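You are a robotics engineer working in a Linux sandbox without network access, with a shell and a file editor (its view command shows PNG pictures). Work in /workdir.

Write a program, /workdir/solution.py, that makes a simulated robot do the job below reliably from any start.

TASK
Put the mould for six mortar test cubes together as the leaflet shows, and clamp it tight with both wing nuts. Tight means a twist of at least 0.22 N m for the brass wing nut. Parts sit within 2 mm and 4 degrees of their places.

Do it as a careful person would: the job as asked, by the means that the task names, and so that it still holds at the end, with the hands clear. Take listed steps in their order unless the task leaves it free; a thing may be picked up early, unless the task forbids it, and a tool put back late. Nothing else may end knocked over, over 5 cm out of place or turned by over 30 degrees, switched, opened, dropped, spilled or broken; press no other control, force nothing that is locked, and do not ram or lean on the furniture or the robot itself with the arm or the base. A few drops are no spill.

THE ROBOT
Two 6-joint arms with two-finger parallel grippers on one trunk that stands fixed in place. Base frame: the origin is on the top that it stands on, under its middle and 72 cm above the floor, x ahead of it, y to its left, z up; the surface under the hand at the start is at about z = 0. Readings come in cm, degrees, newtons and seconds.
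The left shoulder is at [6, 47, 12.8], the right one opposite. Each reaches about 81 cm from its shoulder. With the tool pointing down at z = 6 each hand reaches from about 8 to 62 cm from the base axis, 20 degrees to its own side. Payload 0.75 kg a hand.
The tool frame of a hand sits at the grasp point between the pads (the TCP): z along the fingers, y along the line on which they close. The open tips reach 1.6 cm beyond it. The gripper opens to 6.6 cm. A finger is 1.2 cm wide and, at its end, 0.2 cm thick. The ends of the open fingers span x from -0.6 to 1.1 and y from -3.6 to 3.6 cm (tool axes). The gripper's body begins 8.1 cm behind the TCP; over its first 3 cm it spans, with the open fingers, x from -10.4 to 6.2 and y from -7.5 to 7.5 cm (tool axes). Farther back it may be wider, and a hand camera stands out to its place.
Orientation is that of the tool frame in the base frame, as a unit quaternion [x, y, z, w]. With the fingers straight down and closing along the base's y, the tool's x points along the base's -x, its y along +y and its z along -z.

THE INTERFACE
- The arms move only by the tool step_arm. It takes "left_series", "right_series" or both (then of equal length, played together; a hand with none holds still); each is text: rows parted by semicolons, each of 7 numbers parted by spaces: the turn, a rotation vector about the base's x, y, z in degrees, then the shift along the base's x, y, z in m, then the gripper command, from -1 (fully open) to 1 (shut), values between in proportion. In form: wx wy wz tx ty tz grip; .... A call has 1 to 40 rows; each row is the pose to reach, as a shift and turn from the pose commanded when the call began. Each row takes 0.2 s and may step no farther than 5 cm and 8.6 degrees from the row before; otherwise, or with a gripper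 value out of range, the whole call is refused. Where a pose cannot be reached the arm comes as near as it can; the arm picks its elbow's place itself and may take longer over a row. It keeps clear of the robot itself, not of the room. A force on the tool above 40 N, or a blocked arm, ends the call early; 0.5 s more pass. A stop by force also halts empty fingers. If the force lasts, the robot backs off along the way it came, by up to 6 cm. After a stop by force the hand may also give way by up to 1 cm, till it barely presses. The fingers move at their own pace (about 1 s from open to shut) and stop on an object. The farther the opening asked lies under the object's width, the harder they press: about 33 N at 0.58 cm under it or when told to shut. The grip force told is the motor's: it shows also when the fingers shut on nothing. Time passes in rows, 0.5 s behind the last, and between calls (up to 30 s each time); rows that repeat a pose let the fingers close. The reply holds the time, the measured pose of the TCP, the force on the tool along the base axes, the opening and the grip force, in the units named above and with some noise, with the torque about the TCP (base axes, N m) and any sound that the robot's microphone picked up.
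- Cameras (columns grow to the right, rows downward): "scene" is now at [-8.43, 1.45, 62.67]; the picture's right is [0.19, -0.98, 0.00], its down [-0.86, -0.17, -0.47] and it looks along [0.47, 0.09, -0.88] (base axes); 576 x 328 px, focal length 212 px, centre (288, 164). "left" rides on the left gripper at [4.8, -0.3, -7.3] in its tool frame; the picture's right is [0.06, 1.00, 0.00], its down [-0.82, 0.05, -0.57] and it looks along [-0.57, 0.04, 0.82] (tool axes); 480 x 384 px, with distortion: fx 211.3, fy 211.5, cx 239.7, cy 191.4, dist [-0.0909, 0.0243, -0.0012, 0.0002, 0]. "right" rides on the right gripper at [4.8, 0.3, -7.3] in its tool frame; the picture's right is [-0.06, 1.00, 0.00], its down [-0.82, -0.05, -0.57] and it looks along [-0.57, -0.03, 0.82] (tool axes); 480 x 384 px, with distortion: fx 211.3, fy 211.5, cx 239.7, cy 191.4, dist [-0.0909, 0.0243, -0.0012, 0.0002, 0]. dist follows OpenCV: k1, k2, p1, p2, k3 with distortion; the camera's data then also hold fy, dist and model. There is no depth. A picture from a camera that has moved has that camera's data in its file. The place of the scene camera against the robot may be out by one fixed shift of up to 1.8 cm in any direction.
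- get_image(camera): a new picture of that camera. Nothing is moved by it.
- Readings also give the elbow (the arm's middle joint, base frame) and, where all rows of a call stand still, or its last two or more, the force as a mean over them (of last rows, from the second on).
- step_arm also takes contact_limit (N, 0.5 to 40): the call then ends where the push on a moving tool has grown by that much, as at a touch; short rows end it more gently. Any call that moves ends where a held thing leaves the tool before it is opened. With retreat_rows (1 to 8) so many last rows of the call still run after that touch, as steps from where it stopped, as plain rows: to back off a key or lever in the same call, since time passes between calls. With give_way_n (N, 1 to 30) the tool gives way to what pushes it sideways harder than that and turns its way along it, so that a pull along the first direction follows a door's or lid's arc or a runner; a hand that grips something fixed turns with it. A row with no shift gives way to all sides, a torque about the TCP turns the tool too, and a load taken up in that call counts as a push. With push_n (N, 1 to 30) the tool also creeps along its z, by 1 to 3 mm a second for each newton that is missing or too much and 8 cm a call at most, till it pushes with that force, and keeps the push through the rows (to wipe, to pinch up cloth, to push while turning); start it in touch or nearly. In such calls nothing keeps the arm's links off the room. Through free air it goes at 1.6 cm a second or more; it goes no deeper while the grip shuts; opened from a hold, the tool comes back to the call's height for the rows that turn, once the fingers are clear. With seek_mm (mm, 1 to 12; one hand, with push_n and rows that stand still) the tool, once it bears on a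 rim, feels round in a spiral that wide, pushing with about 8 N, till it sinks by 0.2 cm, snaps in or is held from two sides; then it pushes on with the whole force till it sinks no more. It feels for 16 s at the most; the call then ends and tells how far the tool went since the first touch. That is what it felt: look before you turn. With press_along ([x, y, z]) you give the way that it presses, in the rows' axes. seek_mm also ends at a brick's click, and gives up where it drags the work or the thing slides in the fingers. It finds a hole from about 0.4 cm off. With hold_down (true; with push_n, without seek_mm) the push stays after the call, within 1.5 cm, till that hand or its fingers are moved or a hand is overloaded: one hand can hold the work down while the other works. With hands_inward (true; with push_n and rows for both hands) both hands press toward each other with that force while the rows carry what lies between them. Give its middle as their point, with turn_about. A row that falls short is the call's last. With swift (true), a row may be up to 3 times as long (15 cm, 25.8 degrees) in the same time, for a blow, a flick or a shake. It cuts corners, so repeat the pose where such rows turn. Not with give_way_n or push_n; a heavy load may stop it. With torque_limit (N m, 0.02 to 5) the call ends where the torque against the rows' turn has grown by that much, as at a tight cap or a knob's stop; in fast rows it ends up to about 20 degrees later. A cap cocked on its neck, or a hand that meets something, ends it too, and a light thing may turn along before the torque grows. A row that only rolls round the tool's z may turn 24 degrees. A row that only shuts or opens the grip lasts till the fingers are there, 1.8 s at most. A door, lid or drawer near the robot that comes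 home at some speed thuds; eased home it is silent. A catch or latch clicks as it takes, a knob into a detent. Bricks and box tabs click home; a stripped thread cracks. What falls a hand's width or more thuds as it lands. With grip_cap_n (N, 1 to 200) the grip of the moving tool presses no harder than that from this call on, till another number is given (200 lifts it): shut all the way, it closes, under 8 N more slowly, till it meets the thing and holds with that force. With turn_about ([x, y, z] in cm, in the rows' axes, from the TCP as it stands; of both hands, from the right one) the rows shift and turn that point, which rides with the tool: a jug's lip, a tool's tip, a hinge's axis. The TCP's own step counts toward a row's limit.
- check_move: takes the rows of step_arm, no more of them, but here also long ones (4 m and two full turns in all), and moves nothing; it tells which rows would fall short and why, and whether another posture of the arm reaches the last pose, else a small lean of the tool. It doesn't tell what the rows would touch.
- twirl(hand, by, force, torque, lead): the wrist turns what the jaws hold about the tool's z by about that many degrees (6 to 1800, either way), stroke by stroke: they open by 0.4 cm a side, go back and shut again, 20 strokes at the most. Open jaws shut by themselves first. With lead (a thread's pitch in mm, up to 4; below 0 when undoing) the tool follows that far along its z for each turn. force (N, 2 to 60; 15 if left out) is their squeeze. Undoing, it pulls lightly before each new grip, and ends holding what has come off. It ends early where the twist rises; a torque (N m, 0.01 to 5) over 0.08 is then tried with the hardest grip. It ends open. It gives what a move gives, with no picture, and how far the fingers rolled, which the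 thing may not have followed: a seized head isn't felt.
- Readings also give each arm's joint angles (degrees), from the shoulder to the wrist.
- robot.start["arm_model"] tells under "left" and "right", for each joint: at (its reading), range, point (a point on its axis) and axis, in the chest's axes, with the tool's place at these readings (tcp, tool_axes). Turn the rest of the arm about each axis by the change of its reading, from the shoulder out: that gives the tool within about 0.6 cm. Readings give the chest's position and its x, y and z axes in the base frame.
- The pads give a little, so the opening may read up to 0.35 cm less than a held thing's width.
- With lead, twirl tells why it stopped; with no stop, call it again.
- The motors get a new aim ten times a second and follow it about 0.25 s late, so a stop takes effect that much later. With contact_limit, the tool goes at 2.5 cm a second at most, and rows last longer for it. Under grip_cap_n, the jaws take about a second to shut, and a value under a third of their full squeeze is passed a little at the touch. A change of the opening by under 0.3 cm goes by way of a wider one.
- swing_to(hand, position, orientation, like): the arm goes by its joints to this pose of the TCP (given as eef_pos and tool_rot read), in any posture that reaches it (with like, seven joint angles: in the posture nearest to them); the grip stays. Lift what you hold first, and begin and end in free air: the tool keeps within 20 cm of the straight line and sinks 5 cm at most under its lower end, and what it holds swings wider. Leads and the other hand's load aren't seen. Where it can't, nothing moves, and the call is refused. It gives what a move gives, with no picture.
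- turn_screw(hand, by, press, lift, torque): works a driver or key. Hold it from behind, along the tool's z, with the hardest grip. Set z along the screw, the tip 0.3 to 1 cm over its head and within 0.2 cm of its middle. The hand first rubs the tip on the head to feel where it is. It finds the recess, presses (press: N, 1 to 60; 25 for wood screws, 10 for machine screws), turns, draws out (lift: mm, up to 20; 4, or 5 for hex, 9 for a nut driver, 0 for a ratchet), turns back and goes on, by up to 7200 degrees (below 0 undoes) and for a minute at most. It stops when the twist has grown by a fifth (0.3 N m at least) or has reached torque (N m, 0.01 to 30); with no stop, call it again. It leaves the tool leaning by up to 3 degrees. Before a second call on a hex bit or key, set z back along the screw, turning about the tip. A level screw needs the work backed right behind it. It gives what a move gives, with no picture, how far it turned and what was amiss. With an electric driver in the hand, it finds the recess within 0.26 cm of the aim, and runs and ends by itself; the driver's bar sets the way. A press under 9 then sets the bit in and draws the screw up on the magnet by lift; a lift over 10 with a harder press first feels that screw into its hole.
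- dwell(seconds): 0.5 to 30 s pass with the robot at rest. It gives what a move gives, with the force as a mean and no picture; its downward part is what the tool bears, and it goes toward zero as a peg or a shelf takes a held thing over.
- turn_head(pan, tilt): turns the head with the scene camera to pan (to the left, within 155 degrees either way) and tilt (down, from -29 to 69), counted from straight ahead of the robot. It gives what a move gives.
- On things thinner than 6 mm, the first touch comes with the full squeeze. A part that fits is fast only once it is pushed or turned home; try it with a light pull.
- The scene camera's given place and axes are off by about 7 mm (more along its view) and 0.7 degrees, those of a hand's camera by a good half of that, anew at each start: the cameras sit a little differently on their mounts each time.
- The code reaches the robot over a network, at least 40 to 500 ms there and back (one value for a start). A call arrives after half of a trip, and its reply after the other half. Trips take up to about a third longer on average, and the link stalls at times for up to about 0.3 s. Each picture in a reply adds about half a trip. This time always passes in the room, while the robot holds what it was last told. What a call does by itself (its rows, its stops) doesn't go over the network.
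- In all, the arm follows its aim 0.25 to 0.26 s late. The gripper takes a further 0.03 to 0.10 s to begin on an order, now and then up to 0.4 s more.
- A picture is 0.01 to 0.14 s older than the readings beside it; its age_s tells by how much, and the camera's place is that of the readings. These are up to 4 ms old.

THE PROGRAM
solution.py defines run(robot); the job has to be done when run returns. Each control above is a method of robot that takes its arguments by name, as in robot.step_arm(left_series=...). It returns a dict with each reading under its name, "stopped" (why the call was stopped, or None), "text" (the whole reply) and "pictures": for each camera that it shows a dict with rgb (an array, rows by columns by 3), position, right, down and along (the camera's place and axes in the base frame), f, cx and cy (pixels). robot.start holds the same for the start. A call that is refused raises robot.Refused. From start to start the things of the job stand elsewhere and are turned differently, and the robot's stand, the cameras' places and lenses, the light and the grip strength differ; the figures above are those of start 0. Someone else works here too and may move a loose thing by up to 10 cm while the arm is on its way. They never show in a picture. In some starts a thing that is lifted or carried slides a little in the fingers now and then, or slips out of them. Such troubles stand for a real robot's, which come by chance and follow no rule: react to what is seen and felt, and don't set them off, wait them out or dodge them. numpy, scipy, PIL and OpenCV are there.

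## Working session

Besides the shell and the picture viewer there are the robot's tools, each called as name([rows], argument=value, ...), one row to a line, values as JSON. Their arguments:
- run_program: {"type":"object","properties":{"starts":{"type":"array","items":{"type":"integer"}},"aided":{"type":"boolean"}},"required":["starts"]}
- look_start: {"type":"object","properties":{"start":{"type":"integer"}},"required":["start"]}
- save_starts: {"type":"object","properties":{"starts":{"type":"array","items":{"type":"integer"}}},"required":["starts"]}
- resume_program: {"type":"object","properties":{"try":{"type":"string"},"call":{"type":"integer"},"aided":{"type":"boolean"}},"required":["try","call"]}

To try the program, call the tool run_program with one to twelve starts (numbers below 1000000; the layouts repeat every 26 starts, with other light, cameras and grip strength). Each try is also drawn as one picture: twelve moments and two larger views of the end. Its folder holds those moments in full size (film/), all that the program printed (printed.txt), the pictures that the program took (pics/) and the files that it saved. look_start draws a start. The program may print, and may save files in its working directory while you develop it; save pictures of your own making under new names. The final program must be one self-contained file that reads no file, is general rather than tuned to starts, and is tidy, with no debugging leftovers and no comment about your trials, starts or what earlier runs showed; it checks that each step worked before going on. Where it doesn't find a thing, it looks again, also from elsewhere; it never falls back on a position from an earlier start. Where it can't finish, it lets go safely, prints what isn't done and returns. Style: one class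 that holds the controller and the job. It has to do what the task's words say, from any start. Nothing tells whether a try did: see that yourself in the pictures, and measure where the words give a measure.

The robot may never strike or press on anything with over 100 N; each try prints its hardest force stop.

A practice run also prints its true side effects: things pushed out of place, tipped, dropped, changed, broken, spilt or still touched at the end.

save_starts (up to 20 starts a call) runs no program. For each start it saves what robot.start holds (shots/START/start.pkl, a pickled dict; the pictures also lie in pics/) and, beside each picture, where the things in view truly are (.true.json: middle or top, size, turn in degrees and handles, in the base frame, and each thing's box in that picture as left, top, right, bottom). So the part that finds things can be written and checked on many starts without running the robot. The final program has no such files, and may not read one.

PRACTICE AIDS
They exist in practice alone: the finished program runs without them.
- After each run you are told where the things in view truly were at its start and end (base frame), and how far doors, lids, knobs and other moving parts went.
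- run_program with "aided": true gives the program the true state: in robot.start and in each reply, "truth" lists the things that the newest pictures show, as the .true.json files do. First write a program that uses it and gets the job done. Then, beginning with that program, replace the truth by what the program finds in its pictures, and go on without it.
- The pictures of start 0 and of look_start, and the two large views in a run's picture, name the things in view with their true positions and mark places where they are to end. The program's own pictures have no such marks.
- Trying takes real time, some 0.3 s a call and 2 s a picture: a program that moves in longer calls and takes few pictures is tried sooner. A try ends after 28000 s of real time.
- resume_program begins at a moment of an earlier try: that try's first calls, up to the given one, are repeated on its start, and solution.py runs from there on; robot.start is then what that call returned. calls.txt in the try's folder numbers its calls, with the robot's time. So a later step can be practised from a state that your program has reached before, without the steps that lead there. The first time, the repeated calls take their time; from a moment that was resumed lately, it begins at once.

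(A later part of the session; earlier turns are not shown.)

View /workdir/pics/a.png

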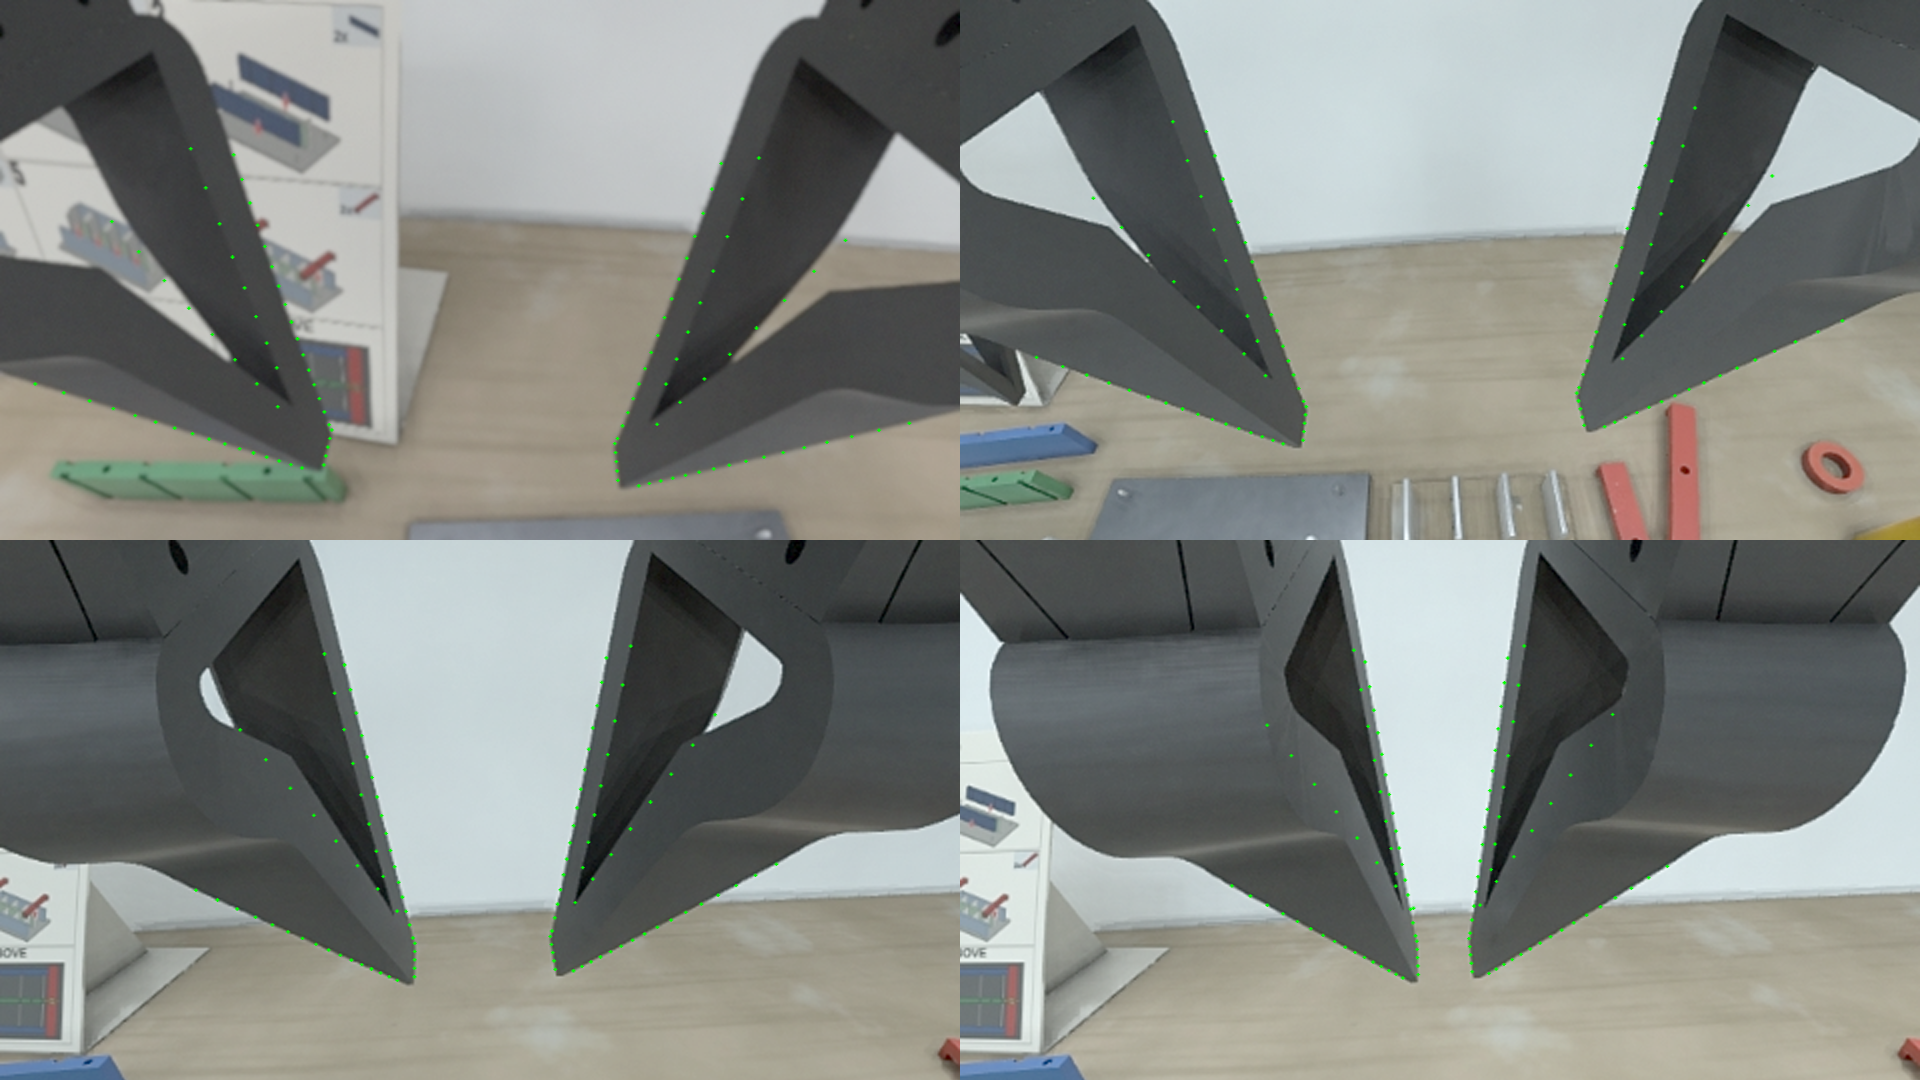

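```bash
cd /workdir; ls -la . dev runs; cat dev/lib0.py dev/kin.py
```

```text
.:
total 36
drwxr-xr-x  7 agent agent 4096 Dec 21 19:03 .
drwxr-xr-x 22 root  root  4096 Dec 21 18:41 ..
drwxr-xr-x  3 agent agent 4096 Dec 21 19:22 dev
drwxr-xr-x  2 agent agent 4096 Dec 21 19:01 pics
drwxr-xr-x  9 agent agent 4096 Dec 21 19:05 runs
drwxr-xr-x 42 agent agent 4096 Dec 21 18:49 shots
-rw-r--r--  1 agent agent 1563 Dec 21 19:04 solution.py
drwxr-xr-x  3 agent agent 4096 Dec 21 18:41 start0

dev:
total 248144
drwxr-xr-x 3 agent agent      4096 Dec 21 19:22 .
drwxr-xr-x 7 agent agent      4096 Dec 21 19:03 ..
drwxr-xr-x 2 agent agent      4096 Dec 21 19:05 __pycache__
-rw-r--r-- 1 agent agent 126848310 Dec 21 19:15 b21.pkl
-rw-r--r-- 1 agent agent 126847893 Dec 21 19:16 b21b.pkl
-rw-r--r-- 1 agent agent    134974 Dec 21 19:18 cams21.pkl
-rw-r--r-- 1 agent agent     83433 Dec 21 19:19 cams5.pkl
-rw-r--r-- 1 agent agent     83433 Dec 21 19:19 cams8.pkl
-rw-r--r-- 1 agent agent     14015 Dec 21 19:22 finger.pkl
-rw-r--r-- 1 agent agent     14853 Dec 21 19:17 geo.py
-rw-r--r-- 1 agent agent      1412 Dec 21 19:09 kin.py
-rw-r--r-- 1 agent agent      2290 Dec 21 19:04 lib0.py
-rw-r--r-- 1 agent agent       788 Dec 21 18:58 mont.py
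-rw-r--r-- 1 agent agent       664 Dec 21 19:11 t1.py
-rw-r--r-- 1 agent agent       881 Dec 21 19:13 t2.py
-rw-r--r-- 1 agent agent      1109 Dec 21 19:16 t3.py
-rw-r--r-- 1 agent agent      1038 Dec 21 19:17 t4.py
-rw-r--r-- 1 agent agent      1642 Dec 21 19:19 t5.py
-rw-r--r-- 1 agent agent      1860 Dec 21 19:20 t6.py
-rw-r--r-- 1 agent agent      4417 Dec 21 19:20 t7.py

runs:
total 36
drwxr-xr-x 9 agent agent 4096 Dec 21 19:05 .
drwxr-xr-x 7 agent agent 4096 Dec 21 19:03 ..
drwxr-xr-x 4 agent agent 4096 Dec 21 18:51 003_start0
drwxr-xr-x 4 agent agent 4096 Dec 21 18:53 004_start21
drwxr-xr-x 4 agent agent 4096 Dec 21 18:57 005_start21
drwxr-xr-x 4 agent agent 4096 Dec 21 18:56 005_start26
drwxr-xr-x 4 agent agent 4096 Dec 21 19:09 006_start21
drwxr-xr-x 4 agent agent 4096 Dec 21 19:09 006_start5
drwxr-xr-x 4 agent agent 4096 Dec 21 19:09 006_start8
import numpy as np, pickle, os, sys, time
from scipy.spatial.transform import Rotation as R
DOWN=R.from_quat([0,1,0,0])
def ori(yaw,pitch=0,roll=0): return R.from_euler('z',yaw,degrees=True)*R.from_euler('y',-pitch,degrees=True)*R.from_euler('x',roll,degrees=True)*DOWN
class Dev:
    def __init__(s,robot):
        s.r=robot; st=robot.start; s.last=st
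        s.cmd={h:[np.array(st[h+'_eef_pos']),R.from_quat(st[h+'_tool_rot'])] for h in('left','right')}
        s.g={'left':-1,'right':-1}
        s.log=[]; s.truth=st.get('truth')
    def move(s,h,p,r=None,g=None,step=2.5,hold=1,quiet=True,**kw):
        p=np.array(p,float); r=s.cmd[h][1] if r is None else r
        g=s.g[h] if g is None else g; s.g[h]=g
        dp=p-s.cmd[h][0]; w=(r*s.cmd[h][1].inv()).as_rotvec(degrees=True)
        n=int(max(np.linalg.norm(dp)/step,np.linalg.norm(w)/6))+1
        rows=[np.r_[w*k/n,dp/100*k/n,g] for k in range(1,n+1)]+[np.r_[w,dp/100,g]]*hold
        o=s.r.step_arm(**{h+'_series':';'.join(' '.join('%.5f'%v for v in r_) for r_ in rows)},**kw)
        s.cmd[h]=[p,r]; s.last=o
        e=(R.from_quat(o[h+'_tool_rot'])*r.inv()).as_rotvec(degrees=True)
        print('t%.1f'%o['clock'],h,'cmd',p.round(2),'err',(np.array(o[h+'_eef_pos'])-p).round(2),e.round(1),'F',o[h+'_contact_force'],'T',o[h+'_wrist_torque'],'op',o[h+'_opening'],o[h+'_grip_force'],o['stopped'])
        if not quiet: print(o['text'])
        return o
    def pic(s,c,tag=''):
        o=s.r.get_image(camera=c)
        s.truth=o.get('truth')
        s.log.append(dict(cam=c,tag=tag,pic=o['pictures'][c],truth=s.truth,read={k:v for k,v in s.last.items() if k not in('pictures','text','truth')}))
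        return o
    def save(s): pickle.dump(s.log,open('log.pkl','wb'))
def rows_call(s,h,poses,**kw):
    p0,r0=s.cmd[h]
    rows=[np.r_[(r*r0.inv()).as_rotvec(degrees=True),(np.array(p)-p0)/100,s.g[h]] for p,r in poses]
    o=s.r.step_arm(**{h+'_series':';'.join(' '.join('%.6f'%v for v in r_) for r_ in rows)},**kw)
    s.cmd[h]=[np.array(poses[-1][0],float),poses[-1][1]]; s.last=o
    return o
Dev.rows=rows_call
def note(s,h,tag):
    o=s.last
    s.log.append(dict(cam=None,tag=tag,hand=h,cmd=(s.cmd[h][0].copy(),s.cmd[h][1].as_quat()),read={k:v for k,v in o.items() if k not in('pictures','text','truth')}))
Dev.note=note
import numpy as np
from scipy.spatial.transform import Rotation as R
def T_(Rm,p):
    T=np.eye(4);T[:3,:3]=Rm;T[:3,3]=p;return T
def rotm(w):
    a=np.linalg.norm(w)
    if a<1e-12: return np.eye(3)
    k=w/a;K=np.array([[0,-k[2],k[1]],[k[2],0,-k[0]],[-k[1],k[0],0]])
    return np.eye(3)+np.sin(a)*K+(1-np.cos(a))*K@K
class Arm:
    def __init__(s,start,h):
        m=start['arm_model'][h]; idx=[0,1,3,4,5,6]
        s.at=np.radians(m['at'])[idx]; s.pt=np.array(m['point'])[idx]+[0,0,12.8]; s.ax=np.array(m['axis'])[idx]; s.ax/=np.linalg.norm(s.ax,axis=1)[:,None]
        s.T=T_(R.from_matrix(np.array(m['tool_axes']).T).as_matrix(),np.array(m['tcp'])+[0,0,12.8])
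    def fk(s,q):
        A=np.eye(4);P=[];X=[]
        for i in range(6):
            P.append(A[:3,:3]@s.pt[i]+A[:3,3]);X.append(A[:3,:3]@s.ax[i])
            Rm=rotm(s.ax[i]*(q[i]-s.at[i]));A=A@T_(Rm,s.pt[i]-Rm@s.pt[i])
        T=A@s.T;P=np.array(P);X=np.array(X)
        return T,np.vstack([np.cross(X,T[:3,3]-P).T,X.T]),P,X
    def ik(s,T,q):
        q=q.copy()
        for _ in range(30):
            A,J,_,_=s.fk(q); e=np.r_[T[:3,3]-A[:3,3],R.from_matrix(T[:3,:3]@A[:3,:3].T).as_rotvec()]
            q+=np.linalg.solve(J,e)
            if np.abs(e).max()<1e-6:break
        return q
def readT(r,h): return T_(R.from_quat(r[h+'_tool_rot']).as_matrix(),r[h+'_eef_pos'])
def readq(r,h): return np.radians(r[h+'_joint angles'])[[0,1,3,4,5,6]]
```

```bash
cd /workdir; cat dev/geo.py; cat solution.py; cat dev/mont.py
```

```text
"""dev-only: parametrised shapes + generic edge fitter, for measuring geometry"""
import numpy as np, cv2
from scipy.spatial import ConvexHull, cKDTree
from scipy.spatial.transform import Rotation as R
from types import SimpleNamespace as NS
from kin import *
def unit(v): v=np.asarray(v,float); return v/np.maximum(np.linalg.norm(v,axis=-1,keepdims=True),1e-9)
def inv(T): return T_(T[:3,:3].T,-T[:3,:3].T@T[:3,3])
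def expm(x): return T_(rotm(x[3:]),x[:3])
def logm(T): return np.r_[T[:3,3],R.from_matrix(T[:3,:3]).as_rotvec()]
def flat(x,y,z=0,yaw=0): return T_(rotm(np.array([0,0,np.radians(yaw)])),[x,y,z])
def ap(T,P): return P@T[:3,:3].T+T[:3,3]
Z=np.array([0,0,1.])
class Shape:
    def __init__(s): s.rows=[]; s.solids=[]; s.tags=[]
    def edge(s,a,b,n1,n2,tag,kind=0,rad=(0,0),n=None):
        a,b=np.array(a,float),np.array(b,float); L=np.linalg.norm(b-a)
        n=n or max(1,int(round(L/0.2-0.3))); s.tags.append(tag)
        for t in (np.arange(n)+1)/(n+1):
            s.rows.append(np.r_[a+(b-a)*t,(b-a)/L,n1,n2,rad[0]+(rad[1]-rad[0])*t,kind,len(s.tags)-1,L/n])
    def solid(s,V): s.solids.append(np.unique(ConvexHull(V).equations.round(6),axis=0))
    def box(s,lo,hi): s.solid([[x,y,z] for x in(lo[0],hi[0]) for y in(lo[1],hi[1]) for z in(lo[2],hi[2])])
    def prism(s,poly,z0,z1,tags,M=np.eye(3),ns=None):
        p=np.c_[np.array(poly,float),np.zeros(len(poly))]; d=unit(np.roll(p,-1,0)-p); nn=np.cross(d,Z)
        for i in range(len(p)):
            j=(i+1)%len(p); n=ns[i] if ns else None
            s.edge(M@(p[i]+z1*Z),M@(p[j]+z1*Z),M@Z,M@nn[i],tags[i]+'_top',n=n)
            s.edge(M@(p[i]+z0*Z),M@(p[j]+z0*Z),-M@Z,M@nn[i],tags[i]+'_bot',n=n)
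            if np.cross(d[i],d[j])[2]>0: s.edge(M@(p[j]+z0*Z),M@(p[j]+z1*Z),M@nn[i],M@nn[j],tags[i]+'_v',n=ns and ns[-1])
    def ring(s,c,r,tag,hole=False,up=1,n=16):
        for a in np.arange(n)*2*np.pi/n:
            u=np.array([np.cos(a),np.sin(a),0]);t=np.cross(Z,u)*np.pi*r/n
            s.edge(c+r*u-t,c+r*u+t,up*Z,-u if hole else u,tag,kind=1 if hole else 0,n=1)
    def rod(s,c,z0,z1,r0,r1,tag,n,kind=2):
        for g in(1,-1): s.edge([*c,z0],[*c,z1],Z,Z,tag,kind=kind,rad=(g*r0,g*r1),n=n)
    def done(s): s.A=np.array(s.rows); return s
G=dict(pt=0.8,pw=8.2,pl=13.5,sy=10.8,sr=0.4,sh=8.1,mp=5.6,ox=6.2,oy=10.8,pr=0.25,ph=1.6,tip=2.1,
       g1=2.8,g2=8.4,gw=0.36,gd=0.3,hr=0.3,mh=5.6,oh=10.8,ww=0.6,wh=5.,
       yl=7.6,yw=1.2,yh=1.8,yb=0.8,lip=6.9,yr=0.5, qw=2.75,qt=0.3,qh=5.,qc=0.12,
       nr0=0.8,nr1=0.7,nh=1.0,nhole=0.4,wt=0.18,w1=1.3,w2=1.75,w3=2.0,wz=2.3,wz3=1.8,wz4=1.3,wz0=0.4)
def plate(g):
    s=Shape(); s.prism([(-g['pw'],-g['pl']),(g['pw'],-g['pl']),(g['pw'],g['pl']),(-g['pw'],g['pl'])],0,g['pt'],['pend','pside']*2,ns=[80,130,80,130,3]); s.box((-8.2,-13.5,0),(8.2,13.5,g['pt']))
    for k in(1,-1):
        c=(0,k*g['sy']); s.rod(c,1.8,7.8,g['sr'],g['sr'],'stud',20); s.box((-.3,c[1]-.3,0),(.3,c[1]+.3,8))
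        s.ring(np.array([*c,g['sh']]),0.28,'studtop',n=8)
        for c in((0,k*g['mp']),(g['ox'],k*g['oy']),(-g['ox'],k*g['oy'])): s.rod(c,1.0,g['ph'],g['pr'],g['pr'],'pin',3)
    return s.done()
def wall(g,half,both):
    w=g['ww']; side=[(w,-half)];tg=[]
    for y in(-g['g2'],-g['g1'],g['g1'],g['g2']): side+=[(w,y-g['gw']),(w-g['gd'],y-g['gw']),(w-g['gd'],y+g['gw']),(w,y+g['gw'])]; tg+=['wside','gside','gfloor','gside']
    side+=[(w,half)]; tg+=['wside','wend']
    ns=[int(abs(np.subtract(side[i+1],side[i])).sum()/0.2+0.2) or 1 for i in range(17)]
    ns=[1 if t=='gside' else 2 if t=='gfloor' else 4 if t=='wend' else (20 if i in(4,8,12) else 12 if half>10 else 2) for i,t in enumerate(tg)]
    poly=side+([(-x,-y) for x,y in side] if both else [(-w,half),(-w,-half)]); tg=tg+(tg if both else ['wside','wend']); ns=ns+(ns if both else [100,4])+[20]
    s=Shape(); s.prism(poly,0,g['wh'],tg,ns=ns)
    s.box((-w+g['gd']*both,-half,0),(w-g['gd'],half,g['wh']))
    for i in range(0,17,4): s.box((-w,side[i][1],0),(w,side[i+1][1],g['wh']))
    for k in(1,-1): s.ring(np.array([0,k*g['mh' if both else 'oh'],g['wh']]),g['hr'],'whole',hole=True,n=10)
    return s.done()
def yoke(g):
    s=Shape(); L,l,b,h=g['yl'],g['lip'],g['yb'],g['yh']
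    M=np.array([[1,0,0],[0,0,-1],[0,1,0.]])
    s.prism([(-L,0),(-l,0),(-l,b),(l,b),(l,0),(L,0),(L,h),(-L,h)],-g['yw'],g['yw'],['ylip','ylipin','yunder','ylipin','ylip','yend','ytop','yend'],M,ns=[2,2,60,2,2,7,70,7,10])
    s.box((-L,-g['yw'],b),(L,g['yw'],h)); s.box((l,-g['yw'],0),(L,g['yw'],h)); s.box((-L,-g['yw'],0),(-l,g['yw'],h))
    s.ring(h*Z,g['yr'],'yhole',hole=True); return s.done()
def partition(g):
    s=Shape(); w,t,h,c=g['qw'],g['qt'],g['qh'],g['qc']
    for sx in(1,-1):
        for sy in(1,-1):
            X=np.array([sx,0,0.]);Y=np.array([0,sy,0.]);Zs=Z*sx
            s.edge([sx*w,sy*(t-c),c],[sx*w,sy*(t-c),h-c],X,unit(X+Y),'qv1',n=20); s.edge([sx*(w-c),sy*t,c],[sx*(w-c),sy*t,h-c],Y,unit(X+Y),'qv2',n=20)
            z=h/2+sx*h/2
            s.edge([-w+c,sy*(t-c),z],[w-c,sy*(t-c),z],Zs,unit(Zs+Y),'qh1',n=22); s.edge([-w+c,sy*t,z-sx*c],[w-c,sy*t,z-sx*c],Y,unit(Zs+Y),'qh2',n=22)
            Xs=np.array([sy,0,0.])
            s.edge([sy*(w-c),-t+c,z],[sy*(w-c),t-c,z],Zs,unit(Zs+Xs),'qe1',n=1); s.edge([sy*w,-t+c,z-sx*c],[sy*w,t-c,z-sx*c],Xs,unit(Zs+Xs),'qe2',n=1)
    s.solid([[a*(w-c*(k!=0)),b*(t-c*(k!=1)),h/2+d*(h/2-c*(k!=2))] for a in(1,-1) for b in(1,-1) for d in(1,-1) for k in range(3)])
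    return s.done()
def nut(g):
    s=Shape(); s.ring(g['nh']*Z,g['nr1'],'nrim'); s.ring(0*Z,g['nr0'],'nfoot',up=-1); s.ring(g['nh']*Z,g['nhole'],'nhole',hole=True,n=12); s.rod((0,0),0,g['nh'],g['nr0'],g['nr1'],'nhub',4,kind=0)
    s.solid([[r*np.cos(a),r*np.sin(a),z] for a in np.arange(12)*np.pi/6 for r,z in((g['nr0'],0),(g['nr1'],g['nh']))])
    poly=[(0.65,g['wz0']),(g['w3'],g['wz4']),(g['w3'],g['wz3']),(g['w2'],g['wz']),(g['w1'],g['wz']),(0.6,g['nh'])]
    for k in(1,-1):
        M=np.array([[k,0,0],[0,0,-k],[0,1,0.]]); s.prism(poly,-g['wt'],g['wt'],['wunder','wout','wcorner','wtop','win','wroot'],M,ns=[6,2,2,2,6,1,1])
        s.solid([M@[x,y,z] for x,y in poly for z in(g['wt'],-g['wt'])])
    return s.done()
def shapes(g): return dict(plate=plate(g),outer=wall(g,12,False),middle=wall(g,9.5,True),yoke=yoke(g),part=partition(g),nut=nut(g))
def project(pic,X):
    z=np.maximum(X[...,2],0.3); x=X[...,0]/z;y=X[...,1]/z
    k1,k2,p1,p2,_=pic.get('dist',np.zeros(5)); r=x*x+y*y; d=1+k1*r+k2*r*r
    return np.stack([pic['f']*(x*d+2*p1*x*y+p2*(r+2*x*x))+pic['cx'],pic.get('fy',pic['f'])*(y*d+p1*(r+2*y*y)+2*p2*x*y)+pic['cy']],-1)
def camT(pic): return T_(R.from_matrix(np.array([pic['right'],pic['down'],pic['along']]).T).as_matrix(),pic['position'])
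def points(A,eye):
    return A[:,:3]+A[:,12:13]*unit(np.cross(A[:,3:6],eye-A[:,:3]))
def hidden(planes,eye,P):
    a=planes[:,:3]@eye+planes[:,3]+0.015; b=P@planes[:,:3].T+planes[:,3]+0.015
    with np.errstate(all='ignore'): t=a/(a-b)
    tin=np.where(a>0,np.where(b<0,t,2),0).max(1); tout=np.where((a<=0)&(b>0),t,1).min(1)
    return tin<tout
def fingermask(rgb):
    g=cv2.GaussianBlur(rgb,(0,0),1).astype(float); mx=g.max(2); m=((mx<62)&(mx-g.min(2)<14)).astype(np.uint8); m[175:]|=0; m[:135]=0
    m=cv2.morphologyEx(m,cv2.MORPH_OPEN,np.ones((5,5),np.uint8)); n,lab=cv2.connectedComponents(m)
    ks=set(lab[-1].tolist()+lab[200:,0].tolist()+lab[200:,-1].tolist())-{0}
    return cv2.dilate(np.isin(lab,list(ks)).astype(np.uint8),np.ones((11,11),np.uint8))
def samples(pic,C,bodies,S,mask=None,gap=4):
    out=[]; h,w=pic['rgb'].shape[:2]
    for bi,(kind,T) in enumerate(bodies):
        A=S[kind].A; B=inv(C)@T; eye=inv(B)[:3,3]; P=points(A,eye); v=unit(eye-P)
        f1=(A[:,6:9]*v).sum(1);f2=(A[:,9:12]*v).sum(1); rod=A[:,12]!=0
        X=ap(B,P); uv=project(pic,X); tg=(project(pic,ap(B,P+A[:,3:6]*.01))-uv)*100; sp=np.linalg.norm(tg,axis=1)*A[:,15]
        ok=(rod|(np.maximum(f1,f2)>0.05))&(X[:,2]>2)&(uv[:,0]>4)&(uv[:,0]<w-5)&(uv[:,1]>4)&(uv[:,1]<h-5)&((np.arange(len(A))*0.618)%1<sp/gap)
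        i=np.flatnonzero(ok)
        if mask is not None: i=i[mask[uv[i,1].astype(int),uv[i,0].astype(int)]==0]
        for k2,T2 in bodies:
            M=inv(T2)@T; Q=ap(M,P[i]); e=ap(M,eye); hid=np.zeros(len(i),bool)
            for pl in S[k2].solids: hid|=hidden(pl,e,Q)
            i=i[~hid]
        n=unit(tg[i][:,::-1]*[1,-1]); sil=rod[i]|(np.minimum(f1,f2)[i]<0)
        o=np.where(rod[i,None],P[i]-A[i,:3],np.where(sil[:,None]&(A[i,13:14]!=1),A[i,6:9]+A[i,9:12],A[i,9:12]))
        n*=np.sign(((project(pic,ap(B,P[i]+.01*o))-uv[i])*n).sum(1)+1e-12)[:,None]
        out.append(np.c_[np.full(len(i),bi),i,uv[i],n,X[i],sil,A[i,13],A[i,14]])
    O=np.vstack(out)
    if len(O)>1:
        pr=cKDTree(O[:,2:4]).query_pairs(5,output_type='ndarray'); a,b=O[pr[:,0]],O[pr[:,1]]
        cl=((a[:,11]!=b[:,11])|(a[:,0]!=b[:,0]))&(abs((a[:,4:6]*b[:,4:6]).sum(1))>0.95)&(abs(((a[:,2:4]-b[:,2:4])*a[:,4:6]).sum(1))<2.8)&(abs(((a[:,2:4]-b[:,2:4])*a[:,4:6]).sum(1))>0.25)
        crowded=np.zeros(len(O),bool); crowded[pr[cl].ravel()]=True; O=np.c_[O,crowded]
        O=O[~crowded|(O[:,9]>0)]
    return O
def profile(pic,O,Rg):
    if 'F' not in pic: pic['F']=cv2.GaussianBlur(pic['rgb'].astype(np.float32),(0,0),0.6)
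    t=np.arange(-Rg-1,Rg+1.01,0.5); tg=O[:,4:6][:,::-1]*[1,-1]; I=0
    for k in(-1,0,1):
        p=(O[:,None,2:4]+k*tg[:,None]+t[None,:,None]*O[:,None,4:6]).astype(np.float32)
        I=I+cv2.remap(pic['F'],p[...,0],p[...,1],cv2.INTER_CUBIC,borderMode=cv2.BORDER_REPLICATE)/3
    d=I[:,2:]-I[:,:-2]; m=I[:,1:-1].mean(2,keepdims=True)+25; dl=d.mean(2,keepdims=True)
    g=np.sqrt((dl[...,0]**2+6*((d-dl)**2).mean(2)))
    pk=(g[:,1:-1]>g[:,:-2])&(g[:,1:-1]>=g[:,2:]); den=g[:,:-2]-2*g[:,1:-1]+g[:,2:]
    pos=t[2:-2]+0.25*(g[:,:-2]-g[:,2:])/np.minimum(den,-1e-6)*pk
    rel=(g/m[...,0])[:,1:-1]; sc=pk*rel**2/(rel**2+0.07**2)
    sc=sc*np.where((O[:,10:11]>0)&(dl[:,1:-1,0]>0),0.05,1)
    return pos,sc
def jac(pic,O):
    X=O[:,6:9]; g=np.stack([((project(pic,X+e*1e-3)-O[:,2:4])*O[:,4:6]).sum(1)*1e3 for e in np.eye(3)],1)
    return g
def fitcam(pic,C,bodies,S,sig=(0.7,np.radians(2.5)),mask=None,rng=np.random.default_rng(0),coarse=True):
    C0=C.copy(); Lam=np.diag(np.repeat(1/np.array(sig)**2,3))
    for Rg in ((25,12,5,3) if coarse else (5,3)):
        O=samples(pic,C,bodies,S,mask)
        if len(O)<10: return C,O,None,None,None
        g=jac(pic,O); J=-np.c_[g,np.cross(O[:,6:9],g)]; pos,sc=profile(pic,O,Rg); x0=logm(inv(C0)@C); x=np.zeros(6)
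        if Rg>6:
            mu=np.zeros(6);cov=np.linalg.inv(Lam+(J.T@J)/len(J)*6/(Rg*.7)**2)
            for bl in(4,3,2.5,2,1.5,1.2):
                Sb=np.minimum(cv2.GaussianBlur(sc.astype(np.float32),(8*int(bl*2)+1,1),bl*2)*bl*5,1); Sb=np.log(Sb+.3)
                xs=rng.multivariate_normal(mu,cov,1500); k=np.clip(np.rint((xs@J.T+Rg)*2).astype(int),0,Sb.shape[1]-1)
                v=Sb[np.arange(len(J)),k].sum(1)*.2-.5*(((xs+x0)@Lam)*(xs+x0)).sum(1); top=xs[np.argsort(-v)[:60]]; mu=top[:20].mean(0); cov=np.cov(top.T)*1.3
            x=mu
        for s in(2,1.5,1,.8,.6,.6):
            r=pos-(J@x)[:,None]; w=sc*np.exp(-r*r/2/s/s); W=w.sum(1)+1e-9; e=(w*r).sum(1)/W; W=W/(W+.1)*np.where(O[:,12]>0,.3,1)
            H=(J.T*W)@J/.7**2+Lam; x=x+np.linalg.solve(H,(J.T*W)@e/.7**2-Lam@(x+x0))
        C=C@expm(x)
    return C,O,e,W,np.linalg.inv(H)
KIND={'mould base':'plate','outer mould wall':'outer','middle mould wall':'middle','mould yoke':'yoke','mould partition':'part','brass wing nut':'nut'}
def truthbodies(tr):
    return [(KIND[t['name']],flat(*t['centre'][:2],t['foot_top_z'][0],t['yaw']+(0 if 'nut' in t['name'] else 90))) for t in tr if t['name'] in KIND]
def draw(pic,O,W=None,k=3,rot=True):
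    im=cv2.resize(pic['rgb'][...,::-1],None,fx=k,fy=k,interpolation=cv2.INTER_CUBIC)
    for i,o in enumerate(O): cv2.circle(im,tuple(np.rint(((o[2:4]+.5)*k-.5)*8).astype(int)),9,(0,255,0) if W is None or W[i]>.25 else (255,0,255),-1,cv2.LINE_AA,3)
    return im[::-1,::-1] if rot else im
G.update(rx=8.0,ry=8.3,rh=1.6)
def rack(g):
    s=Shape(); s.prism([(-g['rx'],-g['ry']),(g['rx'],-g['ry']),(g['rx'],g['ry']),(-g['rx'],g['ry'])],0,g['rh'],['rend','rside']*2,ns=[70]*4+[6]); s.box((-g['rx'],-g['ry'],0),(g['rx'],g['ry'],g['rh'])); return s.done()
_sh=shapes
def shapes(g): return dict(_sh(g),rack=rack(g))
_tb=truthbodies
def truthbodies(tr):
    B=_tb(tr); P=[T[:3,3] for k,T in B if k=='part']
    if len(P)==8 and abs(P[0][2]-.4)<.05: B.append(('rack',flat(*np.mean(P,0)[:2])))
    return B
def bundle(pics,Cs,B,g,free,iters=4,Rg=3,sig=(1.2,1,.8,.7)):
    B0=[T.copy() for k,T in B]; nb=len(B); nc=len(pics); g0=dict(g)
    for it in range(iters):
        S=shapes(g); dS=[shapes({**g,k:g[k]+1e-3}) for k in free]
        n=6*nc+6*nb+len(free); H=np.zeros((n,n)); b=np.zeros(n); stats={}
        for ci,(pic,C) in enumerate(zip(pics,Cs)):
            O=samples(pic,C,B,S,pic.get('mask'))
            gg=jac(pic,O); J=np.zeros((len(O),n)); J[:,6*ci:6*ci+6]=-np.c_[gg,np.cross(O[:,6:9],gg)]
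            for bi,(k,T) in enumerate(B):
                m=O[:,0]==bi; M=inv(C)@T; gl=gg[m]@M[:3,:3]; Pl=ap(inv(M),O[m,6:9]); idx=O[m,1].astype(int); eye=inv(M)[:3,3]
                J[m,6*nc+6*bi:6*nc+6*bi+6]=np.c_[gl,np.cross(Pl,gl)]
                for fi in range(len(free)):
                    if len(dS[fi][k].A)==len(S[k].A): J[m,6*nc+6*nb+fi]=((points(dS[fi][k].A[idx],eye)-Pl)*gl).sum(1)*1e3
            pos,sc=profile(pic,O,Rg); s=sig[min(it,len(sig)-1)]; w=sc*np.exp(-pos**2/2/s/s); W=w.sum(1)+1e-9; e=(w*pos).sum(1)/W; W=W/(W+.1)*np.where(O[:,12]>0,.2,1)
            H+=(J.T*W)@J/.25; b+=(J.T*W)@e/.25
            for o,ee,ww in zip(O,e,W): stats.setdefault(S[B[int(o[0])][0]].tags[int(o[11])]+('S' if o[9] else 'c'),[]).append((ee,ww))
        for ci in range(nc): H[6*ci:6*ci+6,6*ci:6*ci+6]+=np.diag([1]*3+[400]*3)
        for bi,(k,T) in enumerate(B):
            sg=np.array([.03,.03,.001,1e-5,1e-5,.005]) if k!='part' else np.array([.1,.1,.02,.03,.01,.02])
            if k=='rack': sg[:2]=.2
            i=6*nc+6*bi+np.arange(6); H[i,i]+=1/sg**2; b[i]-=logm(inv(B0[bi])@T)/sg**2
        i=6*nc+6*nb+np.arange(len(free)); H[i,i]+=1/.1**2
        x=np.linalg.solve(H,b)
        for ci in range(nc): Cs[ci]=Cs[ci]@expm(x[6*ci:6*ci+6])
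        for bi in range(nb): B[bi]=(B[bi][0],B[bi][1]@expm(x[6*nc+6*bi:6*nc+6*bi+6]))
        for fi,k in enumerate(free): g[k]+=x[6*nc+6*nb+fi]
    sd=np.sqrt(np.diag(np.linalg.inv(H)))[6*nc+6*nb:]
    print(' '.join('%s=%.3f(%.0f)'%(k,g[k],1000*s) for k,s in zip(free,sd)))
    print(' '.join('%s:%d/%.1f/%.2f'%(k,len(v),np.mean([a[1] for a in v]),np.average([a[0] for a in v],weights=[a[1] for a in v])) for k,v in sorted(stats.items()) if len(v)>40))
    return B0
G.update(gw=0.34,hr=0.29,yr=0.47,nr0=0.8,nr1=0.8,nh=1.13,nhole=0.425,wt=0.2,w1=1.13,w2=1.71,wz=2.28,wz3=2.03,wz4=1.25,rx=8.0,ry=8.0,rh=1.6,pr=0.245,ph=1.8)
G.update(pt=0.96,pw=8.17,pl=13.47,ph=2.3,qc=0.125)
import sys; sys.path.insert(0,'/workdir/dev')
from lib0 import *
def run(robot):
    t0=time.time()
    d=Dev(robot)
    B=[t for t in d.truth if 'base' in t['name']][0]; b=np.array(B['centre'])*[1,1,0]
    pickle.dump(robot.start,open('start.pkl','wb'))
    d.move('right',[28,-25,22],ori(0))
    h='left'; r=ori(-90,10); p=b+[0,3,12]
    d.move(h,p,r); d.note(h,'arrive'); d.pic(h,'arrive')
    for k in range(2):
        d.last=robot.dwell(seconds=2); d.note(h,'dwell')
    for ax in range(3):
        e=np.eye(3)[ax]
        for v in (.1,.2,.3,.4,.6,.8,1.0,1.2,1.0,.8,.6,.4,.2,0,-.2,-.4,-.6,-.8,-.6,-.4,-.2,0):
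            d.rows(h,[(p+e*v,r)]*2); d.note(h,'step%d'%ax)
            if v in(.4,1.2,0,-.8): d.pic(h,'step%d'%ax)
    print('t',time.time()-t0)
    # wander over the plate with pictures
    rng=np.random.default_rng(0)
    for h,sg in(('left',1),('right',-1)):
        for k in range(14):
            yaw=-sg*rng.choice([90,60,30,0]); 
            q=b+[rng.uniform(-6,3),sg*rng.uniform(0,10),rng.uniform(11.5,17)]
            d.move(h,q,ori(yaw,rng.uniform(0,25))); d.note(h,'wander'); d.pic(h,'wander')
        d.move(h,[28,sg*25,22],ori(0))
    print('t',time.time()-t0)
    d.move('left',[30,14,20],ori(-90,45))
    for yaw in (0,45,90,135):
        d.move('right',[30,-5,18],ori(yaw),g=-1 if yaw<100 else 0.5); d.pic('left','hand')
    d.move('right',[30,-10,22],ori(0,30))
    for g in (-1,-.8,-.6,-.3,0,.3,.6,.8,1):
        d.move('right',[30,-10,22],ori(0,30),g=g,hold=5); d.pic('right','finger')
    d.save()
    print('t',time.time()-t0)
import pickle,cv2,numpy as np,sys
def mont(ims,cols,scale=1,out='/workdir/pics/b.png',labels=None):
    o=[]
    for i,im in enumerate(ims):
        im=np.ascontiguousarray(im)
        if scale!=1: im=cv2.resize(im,None,fx=scale,fy=scale,interpolation=cv2.INTER_CUBIC)
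        if labels is not None: cv2.putText(im,str(labels[i]),(4,16),0,0.55,(0,255,255),1)
        o.append(im)
    while len(o)%cols: o.append(o[0]*0)
    cv2.imwrite(out,np.vstack([np.hstack(o[i:i+cols]) for i in range(0,len(o),cols)]))
if __name__=='__main__':
    L=pickle.load(open(sys.argv[1]+'/log.pkl','rb'))
    idx=eval(sys.argv[2]); 
    mont([L[i]['pic']['rgb'][::-1,::-1,::-1] for i in idx],int(sys.argv[3]),float(sys.argv[4]),out=sys.argv[5] if len(sys.argv)>5 else '/workdir/pics/b.png',labels=list(idx))
```

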